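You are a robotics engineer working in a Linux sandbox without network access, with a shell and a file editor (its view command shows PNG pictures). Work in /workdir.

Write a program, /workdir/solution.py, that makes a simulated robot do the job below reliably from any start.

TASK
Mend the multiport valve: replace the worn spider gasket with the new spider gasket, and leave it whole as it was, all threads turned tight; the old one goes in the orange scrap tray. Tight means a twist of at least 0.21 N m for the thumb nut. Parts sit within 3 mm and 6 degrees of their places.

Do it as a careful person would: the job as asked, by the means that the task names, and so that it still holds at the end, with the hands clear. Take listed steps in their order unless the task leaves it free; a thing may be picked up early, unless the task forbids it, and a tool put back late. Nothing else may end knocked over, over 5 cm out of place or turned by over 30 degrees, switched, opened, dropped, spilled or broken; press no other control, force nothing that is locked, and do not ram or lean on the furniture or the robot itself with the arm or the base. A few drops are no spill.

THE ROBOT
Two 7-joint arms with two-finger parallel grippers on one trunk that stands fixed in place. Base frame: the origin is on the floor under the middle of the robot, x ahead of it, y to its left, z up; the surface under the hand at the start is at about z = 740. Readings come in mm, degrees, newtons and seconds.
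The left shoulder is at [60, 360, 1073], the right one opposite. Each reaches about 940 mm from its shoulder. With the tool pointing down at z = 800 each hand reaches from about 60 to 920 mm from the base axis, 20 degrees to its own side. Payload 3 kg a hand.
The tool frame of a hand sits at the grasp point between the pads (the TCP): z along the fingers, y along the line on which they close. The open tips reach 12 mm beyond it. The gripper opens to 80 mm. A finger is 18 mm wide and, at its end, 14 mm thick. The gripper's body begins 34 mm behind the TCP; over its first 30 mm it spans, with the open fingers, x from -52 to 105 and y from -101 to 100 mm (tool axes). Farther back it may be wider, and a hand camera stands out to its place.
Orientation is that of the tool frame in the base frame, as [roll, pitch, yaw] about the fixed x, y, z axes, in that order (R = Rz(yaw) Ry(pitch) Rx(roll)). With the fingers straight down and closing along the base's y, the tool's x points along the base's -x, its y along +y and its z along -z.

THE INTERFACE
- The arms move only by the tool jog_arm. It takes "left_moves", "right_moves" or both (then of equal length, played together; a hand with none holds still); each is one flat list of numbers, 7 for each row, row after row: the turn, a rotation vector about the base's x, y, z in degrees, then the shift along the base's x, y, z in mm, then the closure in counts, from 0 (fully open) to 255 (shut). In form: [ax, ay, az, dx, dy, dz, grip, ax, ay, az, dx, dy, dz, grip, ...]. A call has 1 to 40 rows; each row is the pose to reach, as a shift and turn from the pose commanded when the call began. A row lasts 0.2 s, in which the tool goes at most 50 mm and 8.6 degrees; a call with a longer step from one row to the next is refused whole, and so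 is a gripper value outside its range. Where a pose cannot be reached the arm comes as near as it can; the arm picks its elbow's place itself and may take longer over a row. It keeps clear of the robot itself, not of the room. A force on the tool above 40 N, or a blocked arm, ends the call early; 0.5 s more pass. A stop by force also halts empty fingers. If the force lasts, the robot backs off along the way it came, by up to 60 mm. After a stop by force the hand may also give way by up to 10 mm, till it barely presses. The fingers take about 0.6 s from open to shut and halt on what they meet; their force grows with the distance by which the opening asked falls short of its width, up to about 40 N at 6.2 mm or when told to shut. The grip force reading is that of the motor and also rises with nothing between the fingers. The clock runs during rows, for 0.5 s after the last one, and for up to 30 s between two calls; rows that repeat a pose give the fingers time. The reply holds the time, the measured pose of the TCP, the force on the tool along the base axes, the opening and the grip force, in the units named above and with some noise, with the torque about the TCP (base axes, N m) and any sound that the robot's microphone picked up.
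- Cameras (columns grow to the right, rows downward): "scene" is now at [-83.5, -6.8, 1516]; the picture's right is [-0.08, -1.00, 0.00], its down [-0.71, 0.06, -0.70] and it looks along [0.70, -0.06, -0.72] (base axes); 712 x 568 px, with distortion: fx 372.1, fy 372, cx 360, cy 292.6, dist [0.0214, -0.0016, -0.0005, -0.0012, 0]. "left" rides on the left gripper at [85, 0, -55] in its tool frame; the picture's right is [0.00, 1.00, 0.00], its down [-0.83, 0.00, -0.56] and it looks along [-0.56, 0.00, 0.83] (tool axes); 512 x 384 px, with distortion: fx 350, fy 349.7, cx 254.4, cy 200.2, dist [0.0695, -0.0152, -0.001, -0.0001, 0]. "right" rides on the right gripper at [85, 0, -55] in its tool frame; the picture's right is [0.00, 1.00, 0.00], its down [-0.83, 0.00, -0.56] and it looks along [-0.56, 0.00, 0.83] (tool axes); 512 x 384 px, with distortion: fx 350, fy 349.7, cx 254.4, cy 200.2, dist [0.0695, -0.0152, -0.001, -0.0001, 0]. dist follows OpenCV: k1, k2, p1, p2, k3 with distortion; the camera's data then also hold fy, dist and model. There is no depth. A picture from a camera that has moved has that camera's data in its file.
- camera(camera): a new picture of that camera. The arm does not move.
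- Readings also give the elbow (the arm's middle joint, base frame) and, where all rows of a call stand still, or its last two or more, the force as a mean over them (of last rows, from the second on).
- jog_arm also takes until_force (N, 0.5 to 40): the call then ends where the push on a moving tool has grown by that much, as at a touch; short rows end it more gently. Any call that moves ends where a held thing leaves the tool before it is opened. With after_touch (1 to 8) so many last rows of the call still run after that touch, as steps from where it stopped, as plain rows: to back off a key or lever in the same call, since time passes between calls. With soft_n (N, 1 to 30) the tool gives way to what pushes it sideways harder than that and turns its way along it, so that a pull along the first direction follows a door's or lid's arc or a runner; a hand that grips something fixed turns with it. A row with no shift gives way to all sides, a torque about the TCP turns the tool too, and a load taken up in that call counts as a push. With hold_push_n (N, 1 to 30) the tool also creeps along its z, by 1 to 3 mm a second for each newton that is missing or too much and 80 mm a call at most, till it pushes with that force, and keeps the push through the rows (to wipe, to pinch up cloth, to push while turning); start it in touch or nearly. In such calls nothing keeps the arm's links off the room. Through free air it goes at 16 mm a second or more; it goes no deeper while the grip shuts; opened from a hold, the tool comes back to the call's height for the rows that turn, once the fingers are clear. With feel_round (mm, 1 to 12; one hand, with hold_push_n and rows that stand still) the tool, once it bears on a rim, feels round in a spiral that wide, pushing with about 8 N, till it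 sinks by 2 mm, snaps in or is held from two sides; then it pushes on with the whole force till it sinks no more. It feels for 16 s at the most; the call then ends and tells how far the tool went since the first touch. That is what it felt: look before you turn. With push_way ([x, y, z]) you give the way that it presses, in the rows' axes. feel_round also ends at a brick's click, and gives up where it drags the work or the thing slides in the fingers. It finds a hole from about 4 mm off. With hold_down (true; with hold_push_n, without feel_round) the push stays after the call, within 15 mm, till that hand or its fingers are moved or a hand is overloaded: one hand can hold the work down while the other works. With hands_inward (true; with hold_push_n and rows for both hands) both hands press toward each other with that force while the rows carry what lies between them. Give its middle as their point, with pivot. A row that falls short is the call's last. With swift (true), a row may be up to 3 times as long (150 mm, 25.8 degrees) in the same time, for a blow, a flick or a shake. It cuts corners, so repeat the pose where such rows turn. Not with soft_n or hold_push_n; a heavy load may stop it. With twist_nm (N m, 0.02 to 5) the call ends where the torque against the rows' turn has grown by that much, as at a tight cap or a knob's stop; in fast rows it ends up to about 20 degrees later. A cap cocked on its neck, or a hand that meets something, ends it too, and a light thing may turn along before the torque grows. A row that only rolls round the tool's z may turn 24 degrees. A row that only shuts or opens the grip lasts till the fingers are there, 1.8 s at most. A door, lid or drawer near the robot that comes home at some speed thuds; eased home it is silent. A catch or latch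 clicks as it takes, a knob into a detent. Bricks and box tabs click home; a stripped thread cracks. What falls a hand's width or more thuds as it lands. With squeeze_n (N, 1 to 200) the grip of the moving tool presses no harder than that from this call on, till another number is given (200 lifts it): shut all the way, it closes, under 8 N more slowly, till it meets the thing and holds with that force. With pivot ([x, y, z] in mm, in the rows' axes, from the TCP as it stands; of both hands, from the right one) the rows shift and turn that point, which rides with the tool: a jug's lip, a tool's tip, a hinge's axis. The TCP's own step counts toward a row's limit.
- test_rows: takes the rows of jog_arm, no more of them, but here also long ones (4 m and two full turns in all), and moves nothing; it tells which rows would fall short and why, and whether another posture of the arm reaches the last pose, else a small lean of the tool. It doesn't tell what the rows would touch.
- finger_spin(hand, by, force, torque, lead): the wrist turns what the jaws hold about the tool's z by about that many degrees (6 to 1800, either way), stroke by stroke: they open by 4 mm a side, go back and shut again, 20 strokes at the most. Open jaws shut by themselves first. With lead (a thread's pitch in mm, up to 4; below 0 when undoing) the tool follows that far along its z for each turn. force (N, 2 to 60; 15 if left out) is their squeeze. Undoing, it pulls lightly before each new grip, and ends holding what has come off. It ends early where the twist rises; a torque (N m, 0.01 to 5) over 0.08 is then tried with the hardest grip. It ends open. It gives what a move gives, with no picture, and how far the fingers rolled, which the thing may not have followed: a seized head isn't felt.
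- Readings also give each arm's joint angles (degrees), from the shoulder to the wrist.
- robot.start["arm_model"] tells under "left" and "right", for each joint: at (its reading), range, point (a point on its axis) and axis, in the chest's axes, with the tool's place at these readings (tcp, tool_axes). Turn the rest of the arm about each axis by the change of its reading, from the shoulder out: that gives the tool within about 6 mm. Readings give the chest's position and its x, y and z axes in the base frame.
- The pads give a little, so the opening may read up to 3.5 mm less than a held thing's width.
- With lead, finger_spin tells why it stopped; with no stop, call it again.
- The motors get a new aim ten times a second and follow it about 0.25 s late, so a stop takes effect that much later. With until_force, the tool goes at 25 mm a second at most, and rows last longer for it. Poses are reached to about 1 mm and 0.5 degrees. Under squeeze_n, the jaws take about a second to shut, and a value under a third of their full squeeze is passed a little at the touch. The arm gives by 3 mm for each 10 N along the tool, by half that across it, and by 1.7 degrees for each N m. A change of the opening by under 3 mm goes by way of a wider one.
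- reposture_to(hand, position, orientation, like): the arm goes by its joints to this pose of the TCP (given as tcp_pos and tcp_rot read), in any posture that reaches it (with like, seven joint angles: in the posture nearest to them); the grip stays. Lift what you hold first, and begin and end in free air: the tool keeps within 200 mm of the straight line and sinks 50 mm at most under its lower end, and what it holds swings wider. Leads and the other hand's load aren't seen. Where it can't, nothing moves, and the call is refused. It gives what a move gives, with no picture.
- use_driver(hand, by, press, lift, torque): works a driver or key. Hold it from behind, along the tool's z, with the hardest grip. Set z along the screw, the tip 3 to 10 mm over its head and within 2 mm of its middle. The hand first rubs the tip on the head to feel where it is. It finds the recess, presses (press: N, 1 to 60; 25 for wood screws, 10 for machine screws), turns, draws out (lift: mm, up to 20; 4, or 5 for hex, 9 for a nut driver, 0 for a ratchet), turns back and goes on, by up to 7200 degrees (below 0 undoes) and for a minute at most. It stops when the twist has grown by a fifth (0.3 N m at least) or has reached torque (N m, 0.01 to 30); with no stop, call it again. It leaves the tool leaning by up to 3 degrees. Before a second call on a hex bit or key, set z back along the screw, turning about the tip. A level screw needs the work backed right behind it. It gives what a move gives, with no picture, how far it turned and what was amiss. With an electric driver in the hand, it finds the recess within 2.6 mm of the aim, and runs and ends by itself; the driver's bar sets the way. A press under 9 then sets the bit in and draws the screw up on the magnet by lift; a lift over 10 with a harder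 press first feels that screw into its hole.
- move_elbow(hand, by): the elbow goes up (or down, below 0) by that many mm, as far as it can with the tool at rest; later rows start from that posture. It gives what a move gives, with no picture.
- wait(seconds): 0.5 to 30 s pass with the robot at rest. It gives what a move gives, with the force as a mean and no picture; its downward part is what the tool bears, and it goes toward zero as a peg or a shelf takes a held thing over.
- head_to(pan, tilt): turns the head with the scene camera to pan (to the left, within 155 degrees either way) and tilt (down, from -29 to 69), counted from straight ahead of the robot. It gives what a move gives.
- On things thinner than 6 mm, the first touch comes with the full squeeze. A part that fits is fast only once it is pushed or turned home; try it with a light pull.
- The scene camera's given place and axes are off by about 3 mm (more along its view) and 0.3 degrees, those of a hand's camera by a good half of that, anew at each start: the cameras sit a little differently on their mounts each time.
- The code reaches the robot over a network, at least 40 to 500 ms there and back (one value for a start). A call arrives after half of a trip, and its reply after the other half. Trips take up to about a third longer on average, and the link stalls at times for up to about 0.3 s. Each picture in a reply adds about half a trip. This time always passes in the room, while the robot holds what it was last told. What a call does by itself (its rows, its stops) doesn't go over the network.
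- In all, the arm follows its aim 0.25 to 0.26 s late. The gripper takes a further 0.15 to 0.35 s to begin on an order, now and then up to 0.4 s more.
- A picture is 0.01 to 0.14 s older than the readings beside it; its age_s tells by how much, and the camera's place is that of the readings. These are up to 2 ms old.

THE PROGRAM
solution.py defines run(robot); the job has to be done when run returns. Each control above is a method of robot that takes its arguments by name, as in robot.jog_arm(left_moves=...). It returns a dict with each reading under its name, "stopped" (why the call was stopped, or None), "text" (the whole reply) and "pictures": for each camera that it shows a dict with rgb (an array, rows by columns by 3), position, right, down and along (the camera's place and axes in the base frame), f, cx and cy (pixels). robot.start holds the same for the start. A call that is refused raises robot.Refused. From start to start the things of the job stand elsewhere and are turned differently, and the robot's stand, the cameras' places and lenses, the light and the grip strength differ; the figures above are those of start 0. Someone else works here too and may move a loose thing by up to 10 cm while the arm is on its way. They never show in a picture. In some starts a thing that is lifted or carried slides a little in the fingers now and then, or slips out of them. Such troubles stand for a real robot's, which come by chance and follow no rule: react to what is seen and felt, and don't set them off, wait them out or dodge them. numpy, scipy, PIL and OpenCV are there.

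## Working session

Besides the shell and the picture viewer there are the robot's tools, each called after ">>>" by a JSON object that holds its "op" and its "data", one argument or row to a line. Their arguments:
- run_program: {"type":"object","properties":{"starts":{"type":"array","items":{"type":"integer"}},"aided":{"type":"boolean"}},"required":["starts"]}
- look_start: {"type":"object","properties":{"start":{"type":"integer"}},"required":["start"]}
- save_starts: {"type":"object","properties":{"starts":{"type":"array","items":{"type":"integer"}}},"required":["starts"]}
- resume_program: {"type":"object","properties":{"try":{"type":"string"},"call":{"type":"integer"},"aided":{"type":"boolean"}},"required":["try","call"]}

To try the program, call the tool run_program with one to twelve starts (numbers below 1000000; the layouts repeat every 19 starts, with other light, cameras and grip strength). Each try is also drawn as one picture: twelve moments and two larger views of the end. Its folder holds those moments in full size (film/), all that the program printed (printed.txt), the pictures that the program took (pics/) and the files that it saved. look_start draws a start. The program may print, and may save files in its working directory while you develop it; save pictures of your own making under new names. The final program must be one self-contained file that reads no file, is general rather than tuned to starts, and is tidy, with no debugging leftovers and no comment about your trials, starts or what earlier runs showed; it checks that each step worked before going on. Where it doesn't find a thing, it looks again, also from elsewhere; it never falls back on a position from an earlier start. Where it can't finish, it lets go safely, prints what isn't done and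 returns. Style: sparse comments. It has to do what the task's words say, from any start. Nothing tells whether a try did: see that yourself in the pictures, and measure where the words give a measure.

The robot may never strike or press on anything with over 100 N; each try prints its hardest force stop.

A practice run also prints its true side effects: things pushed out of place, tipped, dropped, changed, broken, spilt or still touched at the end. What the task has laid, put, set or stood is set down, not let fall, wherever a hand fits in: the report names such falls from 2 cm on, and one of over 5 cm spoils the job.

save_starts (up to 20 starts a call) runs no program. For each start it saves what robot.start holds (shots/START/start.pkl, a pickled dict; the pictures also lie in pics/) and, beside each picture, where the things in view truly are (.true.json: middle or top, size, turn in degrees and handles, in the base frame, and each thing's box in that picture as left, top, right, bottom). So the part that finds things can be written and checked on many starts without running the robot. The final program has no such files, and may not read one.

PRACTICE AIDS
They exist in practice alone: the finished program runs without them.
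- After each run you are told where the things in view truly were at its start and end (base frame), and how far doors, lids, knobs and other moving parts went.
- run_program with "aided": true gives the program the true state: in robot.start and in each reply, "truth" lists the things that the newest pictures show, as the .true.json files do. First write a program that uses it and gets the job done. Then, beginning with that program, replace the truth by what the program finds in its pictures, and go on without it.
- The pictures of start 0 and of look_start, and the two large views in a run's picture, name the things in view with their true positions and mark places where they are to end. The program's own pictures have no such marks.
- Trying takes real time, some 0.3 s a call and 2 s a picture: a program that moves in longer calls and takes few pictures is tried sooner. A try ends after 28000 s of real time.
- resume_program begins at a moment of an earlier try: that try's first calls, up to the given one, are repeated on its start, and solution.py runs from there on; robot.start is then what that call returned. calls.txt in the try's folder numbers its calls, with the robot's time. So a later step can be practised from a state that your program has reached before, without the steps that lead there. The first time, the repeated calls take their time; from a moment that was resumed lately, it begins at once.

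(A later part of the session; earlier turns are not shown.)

```bash
cd /workdir; for d in $(ls -d runs/* | tail -4); do echo $d; grep "##" $d/log.txt | sed 's/np.float64//g' | cut -c1-220; grep -i "sound\|crack" $d/log.txt; done
```

```text
runs/013_start0
## grip 39.5 [-90.0]
## loosened [-30.0]
## spin 0.1 [-96.0] ['fingers rolled: 64.0', 'strokes: 3', 'stopped: the twist at the wrist rose to the torque asked for']
## spin 0.21 [-104.0] ['fingers rolled: 1.0', 'strokes: 2', 'stopped: the twist at the wrist rose to the torque asked for']
## spin 0.3 [-112.0] ['fingers rolled: 1.0', 'strokes: 2', 'stopped: the twist at the wrist rose to the torque asked for']
## spin 0.4 [-116.0] ['fingers rolled: 1.0', 'strokes: 2', 'stopped: the twist at the wrist rose to the torque asked for']
## spin 0.55 [-124.0] ['head pan, tilt: [-4.8, 45.7]', 'fingers rolled: 120.0', 'strokes: 2']
## forced 2 [-126.0] [(0.37), 0.3, 0.03, 0.3, 0.01]
## forced 8 [-126.0] [(0.51), 0.45, 0.17, 0.07, 0.24]
## forced 20 [-127.0] [(0.51), 0.18, 0.36, 0.09, 0.14]
## twist 3 0.15 [-37.0] turned 61 [-98.0] [(-0.06), -0.05, -0.03, -0.09, -0.04]
## twist 3 0.3 [3.0] turned 110 [-107.0] [(-0.04), -0.02, -0.07, -0.12, 0.14]
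## twist 10 0.3 [-7.0] turned 105 [-109.0] [(-0.22), -0.18, -0.18, -0.16, -0.15]
## twist 20 0.15 [-8.0] turned 96 [-101.0] [(-0.08), -0.03, -0.06, -0.07, -0.02]
runs/013_start1
## grip 32.8 [-90.0]
## loosened [-30.0]
## spin 0.1 [-101.0] ['fingers rolled: 63.0', 'strokes: 3', 'stopped: the twist at the wrist rose to the torque asked for']
## spin 0.21 [-106.0] ['fingers rolled: 2.0', 'strokes: 2', 'stopped: the twist at the wrist rose to the torque asked for']
## spin 0.3 [-115.0] ['fingers rolled: 1.0', 'strokes: 2', 'stopped: the twist at the wrist rose to the torque asked for']
## spin 0.4 [-122.0] ['fingers rolled: 21.0', 'strokes: 2', 'stopped: the twist at the wrist rose to the torque asked for']
## spin 0.55 [-124.0] ['fingers rolled: 1.0', 'strokes: 2', 'stopped: the twist at the wrist rose to the torque asked for']
## forced 2 [-126.0] [(0.5), 0.06, 0.2, 0.4, -0.05]
## forced 8 [-126.0] [(0.63), 0.07, 0.21, 0.28, 0.13]
## forced 20 [-127.0] [(0.61), 0.4, 0.18, -0.08, 0.0]
## twist 3 0.15 [-36.0] turned 63 [-99.0] [(-0.11), -0.07, 0.03, -0.04, 0.02]
## twist 3 0.3 [1.0] turned 108 [-107.0] [(-0.06), -0.09, 0.13, 0.04, 0.04]
## twist 10 0.3 [-7.0] turned 102 [-108.0] [(-0.17), -0.02, 0.03, 0.01, -0.04]
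## twist 20 0.15 [-8.0] turned 98 [-103.0] [(0.07), 0.1, 0.09, -0.06, 0.1]
runs/013_start10
## grip 44.1 [-90.0]
## loosened [-30.0]
## spin 0.1 [-103.0] ['fingers rolled: 63.0', 'strokes: 3', 'stopped: the twist at the wrist rose to the torque asked for']
## spin 0.21 [-110.0] ['fingers rolled: 1.0', 'strokes: 2', 'stopped: the twist at the wrist rose to the torque asked for']
## spin 0.3 [-109.0] ['fingers rolled: 1.0', 'strokes: 2', 'stopped: the twist at the wrist rose to the torque asked for']
## spin 0.4 [-114.0] ['fingers rolled: 1.0', 'strokes: 2', 'stopped: the twist at the wrist rose to the torque asked for']
## spin 0.55 [-123.0] ['fingers rolled: 1.0', 'strokes: 2', 'stopped: the twist at the wrist rose to the torque asked for']
## forced 2 [-125.0] [(0.37), 0.12, 0.08, 0.24, 0.07]
## forced 8 [-126.0] [(0.4), 0.33, 0.15, 0.11, 0.05]
## forced 20 [-126.0] [(0.59), 0.33, 0.24, 0.0, 0.24]
## twist 3 0.15 [-36.0] turned 63 [-99.0] [(-0.1), -0.03, -0.01, -0.05, -0.01]
## twist 3 0.3 [2.0] turned 108 [-108.0] [(0.01), -0.05, 0.03, 0.05, 0.03]
## twist 10 0.3 [-7.0] turned 104 [-108.0] [(-0.11), -0.08, -0.12, -0.13, -0.14]
## twist 20 0.15 [-8.0] turned 99 [-104.0] [(0.01), -0.08, -0.14, -0.02, 0.03]
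runs/013_start3
## grip 40.8 [-90.0]
## loosened [-30.0]
## spin 0.1 [-96.0] ['fingers rolled: 63.0', 'strokes: 3', 'stopped: the twist at the wrist rose to the torque asked for']
## spin 0.21 [-110.0] ['fingers rolled: 2.0', 'strokes: 2', 'stopped: the twist at the wrist rose to the torque asked for']
## spin 0.3 [-119.0] ['fingers rolled: 22.0', 'strokes: 2', 'stopped: the twist at the wrist rose to the torque asked for']
## spin 0.4 [-121.0] ['fingers rolled: 1.0', 'strokes: 2', 'stopped: the twist at the wrist rose to the torque asked for']
## spin 0.55 [-124.0] ['fingers rolled: 1.0', 'strokes: 2', 'stopped: the twist at the wrist rose to the torque asked for']
## forced 2 [-126.0] [(0.46), 0.33, 0.12, 0.28, 0.18]
## forced 8 [-126.0] [(0.5), 0.39, 0.23, 0.36, 0.07]
## forced 20 [-127.0] [(0.59), 0.33, 0.1, 0.25, 0.27]
## twist 3 0.15 [-36.0] turned 62 [-99.0] [(-0.1), -0.04, -0.06, 0.0, -0.03]
## twist 3 0.3 [2.0] turned 108 [-107.0] [(-0.17), 0.04, 0.1, 0.13, 0.1]
## twist 10 0.3 [-7.0] turned 104 [-109.0] [(-0.12), -0.2, 0.15, 0.05, 0.04]
## twist 20 0.15 [-9.0] turned 96 [-102.0] [(0.06), -0.08, -0.07, -0.03, 0.0]
```

```bash
cd /workdir; ls; ls dev runs; cat dev/lib1.py; cat dev/geo.py
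```

```text
dev
pics
runs
shots
solution.py
start0
dev:
e1.py
e2.py
e3.py
e4.py
e5.py
e6.py
e7.py
e8.py
geo.py
lib0.py
lib1.py
m.png
m2.png
m3.png
mont.py

runs:
002_start0
003_start0
004_start0
005_start0
006_start0
007_start0
008_start0
009_start0
009_start1
009_start10
009_start14
009_start18
009_start3
010_start0
011_start0
012_start0
013_start0
013_start1
013_start10
013_start3
import numpy as np, cv2, pickle
from scipy.spatial.transform import Rotation as Rot
_log=open('log.txt','w',buffering=1)
def log(*a): _log.write(' '.join(str(x) for x in a)+'\n')
def rpy(r): return Rot.from_euler('xyz', r, degrees=True)
def down(yaw=0, pitch=0):
    return Rot.from_euler('z', yaw, degrees=True)*Rot.from_euler('y', -pitch, degrees=True)*rpy([180,0,180])
def pol(r,a): return np.array([r*np.cos(np.radians(a)),r*np.sin(np.radians(a)),0.])
class Arm:
    def __init__(s, robot, side):
        s.r=robot; s.side=side; s.last=robot.start; s.sg=-1 if side=='right' else 1
        s.grip=255 if robot.start[side+'_grasp_force']>5 else 255*(1-robot.start[side+'_grip_width']/80)
        s.grip=float(np.clip(s.grip,0,255))
        s.p=s.pos; s.R=rpy(robot.start[side+'_tcp_rot'])
        x=s.R.apply([0,1,0]); y=np.degrees(np.arctan2(x[1],x[0]))-90
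        want=s.az()+s.sg*s.last[side+'_joint angles'][6]
        s.yaw=y+360*round((want-y)/360); z=s.R.apply([0,0,1]); s.lean=np.degrees(np.arcsin(z@pol(1,s.yaw)))
    def az(s,p=None):
        p=s.p if p is None else p
        return np.degrees(np.arctan2(p[1]-s.sg*360,p[0]-60))
    @property
    def pos(s): return np.array(s.last[s.side+'_tcp_pos'],float)
    @property
    def F(s): return np.array(s.last[s.side+'_wrist_force'],float)
    @property
    def M(s): return np.array(s.last[s.side+'_moment'],float)
    def note(s, rep, tag=''):
        s.last=rep; d=s.side
        log(d[0],tag,'t',rep['time'],'p',rep[d+'_tcp_pos'],'r',rep[d+'_tcp_rot'],'F',rep[d+'_wrist_force'],'M',rep[d+'_moment'],'w',rep[d+'_grip_width'],'g',rep[d+'_grasp_force'],'j7',rep[d+'_joint angles'][6])
        ex=[l for l in rep['text'].split('\n') if not l.startswith(('left_','right_','time','chest','head pan','stops so far','left joints allow','right joints allow'))]
        if ex: log('     >>',' | '.join(ex)[:200])
    def play(s,poses,tag='go',**kw):
        flat=[]
        for p,yaw,lean,g in poses:
            rv=[0,0,yaw-s.yaw] if abs(lean-s.lean)<1e-6 and (s.R*down(s.yaw,s.lean).inv()).magnitude()<1e-6 else (down(yaw,lean)*s.R.inv()).as_rotvec(degrees=True)
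            flat+=list(rv)+list(p-s.p)+[g]
        rep=s.r.jog_arm(**{s.side+'_moves':[float(x) for x in flat]},**kw)
        s.note(rep,tag)
        p,s.yaw,s.lean,s.grip=poses[-1]; s.p=np.array(p,float); s.R=down(s.yaw,s.lean)
        if rep['stopped'] or 'out of reach' in rep['text'] or 'hold_push_n' in kw or 'soft_n' in kw: s.sync(poses)
        return rep
    def sync(s,poses=None):
        s.p=s.pos; s.R=rpy(s.last[s.side+'_tcp_rot'])
        x=s.R.apply([0,1,0]); y=np.degrees(np.arctan2(x[1],x[0]))-90
        want=s.az()+s.sg*s.last[s.side+'_joint angles'][6]
        s.yaw=y+360*round((want-y)/360); z=s.R.apply([0,0,1]); s.lean=np.degrees(np.arcsin(z@pol(1,s.yaw)))
    def go(s,p=None,yaw=None,lean=None,w=None,step=40,astep=8,hold=0,tag='go',**kw):
        p=s.p if p is None else np.array(p,float); yaw=s.yaw if yaw is None else yaw; lean=s.lean if lean is None else lean
        g=s.grip if w is None else 255*(1-w/80)
        n=max(1,int(np.ceil(max(np.linalg.norm(p-s.p)/step,np.hypot(yaw-s.yaw,lean-s.lean)/astep))))
        P=[(s.p+(p-s.p)*i/n,s.yaw+(yaw-s.yaw)*i/n,s.lean+(lean-s.lean)*i/n,g) for i in list(range(1,n+1))+[n]*hold]
        for k in range(0,len(P),40):
            rep=s.play(P[k:k+40],tag,**kw)
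            if rep['stopped']: break
        return rep
    def rel(s,d,**kw): return s.go(s.p+np.array(d,float),**kw)
    def width(s,w,**kw): return s.go(w=w,tag='grip',**kw)
    def pic(s,*names):
        rep=s.r.camera(camera=s.side)
        for o in rep.get('truth',[]):
            if any(n in o['name'] for n in names): log('   T',o['name'],o['centre'],'yaw',o['yaw'],'tilt',o['tilt'],o['foot_top_z'])
        return rep['pictures'][s.side]
    def look(s, target, dist, yaw=0, pitch=0,names=()):
        R=down(yaw,pitch)
        cam=np.array(target,float)-R.apply([-0.5618,0,0.8273])*dist
        s.go(cam-R.apply([85,0,-55]),yaw,pitch)
        return s.pic(*names)
    def home(s):
        s.go([s.p[0],s.p[1],max(s.p[2],980)],lean=0); s.go([380,s.sg*480,1020],yaw=0)
import json,cv2,numpy as np
def load(f):
    c=json.load(open(f.replace('.png','.json')))
    c={k:(np.array(v) if isinstance(v,list) else v) for k,v in c.items()}
    c['rgb']=cv2.imread(f)[:,:,::-1].copy(); return c
def K(c): return np.array([[c['f'],0,c['cx']],[0,c['fy'],c['cy']],[0,0,1.]])
def Rc(c): return np.array([c['right'],c['down'],c['along']])
def rays(c,uv):
    n=cv2.undistortPoints(np.array(uv,float).reshape(-1,1,2),K(c),c['dist']).reshape(-1,2)
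    return np.c_[n,np.ones(len(n))]@Rc(c)
def onplane(c,uv,z):
    d=rays(c,uv); return c['position']+d*((z-c['position'][2])/d[:,2])[:,None]
def proj(c,P):
    q=(np.array(P,float).reshape(-1,3)-c['position'])@Rc(c).T
    return cv2.projectPoints(q,np.zeros(3),np.zeros(3),K(c),c['dist'])[0].reshape(-1,2)
def topview(c,ctr,z,half=100,s=4):
    g=(np.arange(int(2*half*s))+.5)/s-half
    Y,X=np.meshgrid(-g,-g)
    uv=proj(c,np.c_[X.ravel()+ctr[0],Y.ravel()+ctr[1],np.full(X.size,z)]).reshape(X.shape+(2,)).astype(np.float32)
    return cv2.remap(c['rgb'],uv[...,0],uv[...,1],cv2.INTER_CUBIC)
def tri(obs):
    A=np.zeros((3,3));b=np.zeros(3)
    for c,uv in obs:
        d=rays(c,[uv])[0]; d/=np.linalg.norm(d); M=np.eye(3)-np.outer(d,d); A+=M; b+=M@c['position']
    return np.linalg.solve(A,b)
```

```bash
cd /workdir; cat dev/e6.py; cat dev/mont.py; cat shots/0/pics/*scene*.true.json | head -c 5000; ls shots/0 shots/0/pics
```

```text
def run(robot):
    a=Arm(robot,'right'); b=Arm(robot,'left'); V=np.array([680.,-110,0]); Z=lambda z: np.array([0,0,z*1.])
    a.home()
    g=V+pol(32,144)
    b.go([600,100,1000],-36,0,w=18); b.go(g+Z(900)); b.go(g+Z(830),step=20); b.pic('worn')
    b.go(g+Z(812.5),step=3,until_force=4); b.pic()
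    b.width(0); b.pic('worn')
    b.rel([0,0,12],step=2,hold=3); b.pic('worn')
    b.go(g+Z(900),step=15); b.pic('worn')
    t=np.array([700,290,0])+pol(32,180)
    b.go(t+Z(900),0); b.go(t+Z(765),step=25); b.pic('worn'); b.rel([0,0,-12],step=2,until_force=3); b.width(18); b.rel([0,0,100]); b.pic('worn')
    b.home()
    a.width(80)
    a.look(V+Z(800),200,0,0); a.look(V+Z(800),160,0,-25); a.look(V+Z(800),160,36,0); robot.camera(camera='scene')
    g=np.array([660,-496,0])+pol(32,186)
    a.rel([0,0,60],lean=0)
    a.go(g+Z(900),6,0,w=18); a.pic('new'); a.go(g+Z(790),step=20); a.go(g+Z(772.5),step=3,until_force=4); a.pic(); a.width(0); a.pic('new')
    a.go(g+Z(900),step=15); a.pic('new')
    g=V+pol(32,216)
    a.go(g+Z(900),36); a.pic('new'); a.go(g+Z(845),step=20); a.pic('new')
    a.go(g+Z(809),step=2,until_force=4); a.pic('new'); a.width(18); a.rel([0,0,80]); a.pic('new')
    a.width(80); a.look(V+Z(800),200,0,0); a.look(V+Z(800),160,0,-25,['new'])
    # rotor
    g=np.array([812,-349,0])
    a.go([a.p[0],a.p[1],940],lean=0); a.go(g+Z(930)-[60,0,0],0,0,w=30); a.pic('rotor'); a.go(g+Z(850),step=20); a.go(g+Z(814),step=3,until_force=4); a.width(0); a.pic('rotor')
    a.go(g+Z(940),step=15); a.go(V+Z(940)); a.pic('rotor'); a.go(V+Z(910),step=15); a.go(V+Z(876),step=2,until_force=4); a.pic('rotor'); a.width(30); a.go(V+Z(950)); a.pic('rotor','spring')
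    g=np.array([639.6,98,0])
    a.go(g+Z(950),w=62); a.pic('cover'); a.go(g+Z(810),step=25); a.go(g+Z(781),step=3,until_force=4); a.width(0); a.pic('cover')
    a.go(g+Z(945),step=15); a.go(V+Z(945)); a.pic('cover'); a.go(V+Z(915),step=10); a.pic('cover','rotor');  a.go(V+Z(864),step=2,until_force=5); a.pic('cover','rotor')
    if a.pos[2]>872: return
    a.width(62); a.go(V+Z(950)); a.pic('cover','rotor')
    g=np.array([572,-401,0])
    a.go(g+Z(950),w=45); a.go(g+Z(800)); a.go(g+Z(771),step=3,until_force=4); a.width(0); a.pic('nut')
    N=V+pol(92,-125)
    a.go(g+Z(930)); a.go(N+Z(930),60); a.go(N+Z(886),step=15); a.pic('nut'); a.go(N+Z(868),step=1,until_force=4); a.pic('nut')
import sys,cv2,numpy as np
# usage: mont.py out cols scale rot files...
out,cols,sc,rot=sys.argv[1],int(sys.argv[2]),float(sys.argv[3]),int(sys.argv[4])
ims=[]
for f in sys.argv[5:]:
    im=cv2.imread(f)
    if rot: im=im[::-1,::-1]
    im=cv2.resize(im,None,fx=sc,fy=sc,interpolation=cv2.INTER_CUBIC if sc>1 else cv2.INTER_AREA)
    if ims: im=cv2.resize(im,ims[0].shape[1::-1])
    cv2.putText(im,'/'.join(f.split('/')[-3::2])[-34:],(4,14),0,0.45,(0,255,255),1)
    ims.append(im)
while len(ims)%cols: ims.append(np.zeros_like(ims[0]))
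cv2.imwrite(out,np.vstack([np.hstack(ims[i:i+cols]) for i in range(0,len(ims),cols)]))
{"time_s": 0.0, "things": [{"name": "new spider gasket", "centre": [660.0, -496.0, 763.0], "size": [124.0, 124.0, 7.0], "yaw": -120.0, "tilt": 0, "foot_top_z": [760.0, 767.0], "box": [483, 265, 529, 297]}, {"name": "valve cover", "centre": [696.0, -110.0, 851.0], "size": [187.0, 177.0, 47.0], "yaw": -90.0, "tilt": 0, "foot_top_z": [828.0, 875.0], "box": [342, 241, 409, 285]}, {"name": "valve handle", "centre": [644.0, -110.0, 887.0], "size": [26.0, 136.0, 24.0], "yaw": -90.0, "tilt": 3, "foot_top_z": [872.0, 903.0], "box": [369, 239, 383, 280]}, {"name": "thumb nut", "centre": [772.0, -110.0, 853.0], "size": [30.0, 30.0, 34.0], "yaw": -90.0, "tilt": 0, "foot_top_z": [836.0, 870.0], "box": [365, 231, 375, 245]}, {"name": "thumb nut", "centre": [627.0, -35.0, 853.0], "size": [30.0, 30.0, 34.0], "yaw": -90.0, "tilt": 0, "foot_top_z": [836.0, 870.0], "box": [341, 266, 353, 281]}, {"name": "thumb nut", "centre": [627.0, -185.0, 853.0], "size": [30.0, 30.0, 34.0], "yaw": -90.0, "tilt": 0, "foot_top_z": [836.0, 870.0], "box": [399, 263, 411, 278]}, {"name": "scrap", "top": [700.0, 290.0, 744.0], "size": [169.0, 169.0], "yaw": -90.0}, {"name": "orange scrap tray", "centre": [700.0, 290.0, 752.0], "size": [175.0, 175.0, 25.0], "yaw": -90.0, "tilt": 0, "foot_top_z": [740.0, 765.0], "box": [195, 265, 267, 316]}, {"name": "gasket board", "centre": [660.0, -496.0, 750.0], "size": [144.0, 144.0, 20.0], "yaw": -120.0, "tilt": 0, "foot_top_z": [740.0, 760.0], "box": [474, 263, 533, 310]}]}shots/0:
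pics
start.pkl

shots/0/pics:
000_left.json
000_left.png
000_left.true.json
000_right.json
000_right.png
000_right.true.json
000_scene.json
000_scene.png
000_scene.true.json
```

```bash
cd /workdir; python3 dev/mont.py dev/m.png 3 0.9 0 shots/{0,1,4,5,8,14}/pics/000_scene.png; cat shots/0/pics/000_scene.json; ls runs/002_start0/pics runs/010_start0/pics runs/007_start0/pics runs/006_start0/pics runs/003_start0/pics | grep png | tr '\n' ' '
```

```text
{"position": [-83.5, -6.8, 1516.0], "right": [-0.0844, -0.9964, 0.0], "down": [-0.7134, 0.0605, -0.6982], "along": [0.6957, -0.059, -0.7159], "f": 372.1, "cx": 360.0, "cy": 292.6, "fy": 372.0, "dist": [0.0214, -0.0016, -0.0005, -0.0012, 0], "model": "radial", "age_s": 0.044}000_left.png 000_right.png 000_scene.png 002_right.png 004_right.png 007_right.png 009_right.png 011_right.png 014_right.png 016_right.png 019_right.png 021_right.png 024_right.png 026_right.png 028_right.png 000_left.png 000_right.png 000_scene.png 002_right.png 005_right.png 007_right.png 009_right.png 015_right.png 019_right.png 022_right.png 025_right.png 028_right.png 031_right.png 056_right.png 065_right.png 141_right.png 143_right.png 146_right.png 148_right.png 149_scene.png 151_scene.png 157_right.png 160_right.png 161_right.png 163_right.png 165_right.png 169_right.png 173_right.png 179_right.png 182_right.png 183_right.png 186_right.png 188_right.png 190_right.png 192_right.png 198_left.png 200_left.png 202_left.png 204_left.png 207_left.png 210_left.png 214_left.png 219_right.png 221_right.png 223_right.png 224_scene.png 227_right.png 230_right.png 232_right.png 234_right.png 236_right.png 238_right.png 240_right.png 243_right.png 247_right.png 249_right.png 252_right.png 256_right.png 259_right.png 262_right.png 265_right.png 268_right.png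 272_right.png 275_right.png 277_right.png 279_right.png 282_right.png 288_right.png 292_right.png 294_right.png 
```

View /workdir/dev/m.png

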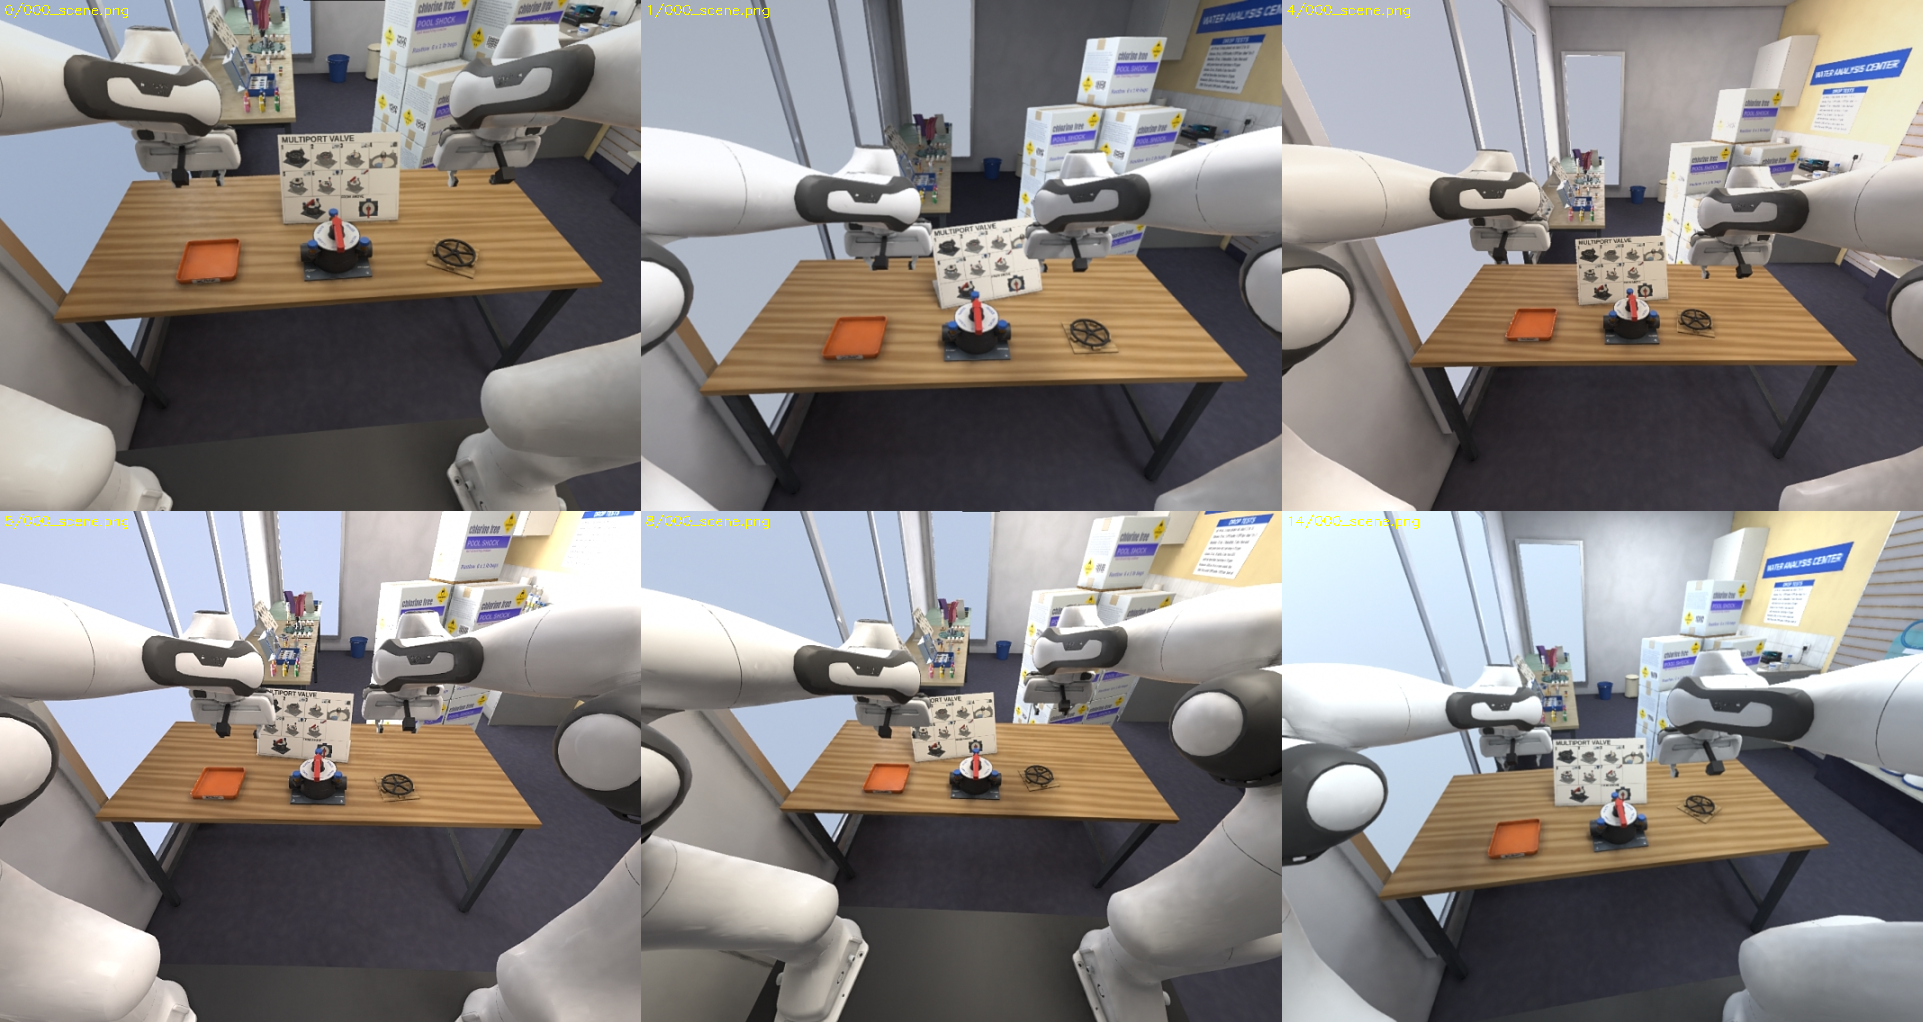

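```bash
cd /workdir; python3 dev/mont.py dev/m.png 4 0.9 1 runs/002_start0/pics/0{02,04,07,09,11,14,16,19,21,24,26,28}_right.png; cd runs/010_start0/pics; python3 ../../../dev/mont.py ../../../dev/m2.png 4 0.9 1 {219,221,223,227,230,232,234,236,238,240,243,247}_right.png;  python3 ../../../dev/mont.py ../../../dev/m3.png 4 0.9 1 {249,252,256,259,262,265,268,272,275,277,279,282,288,292,294}_right.png 204_left.png
```

```text
(no output)
```

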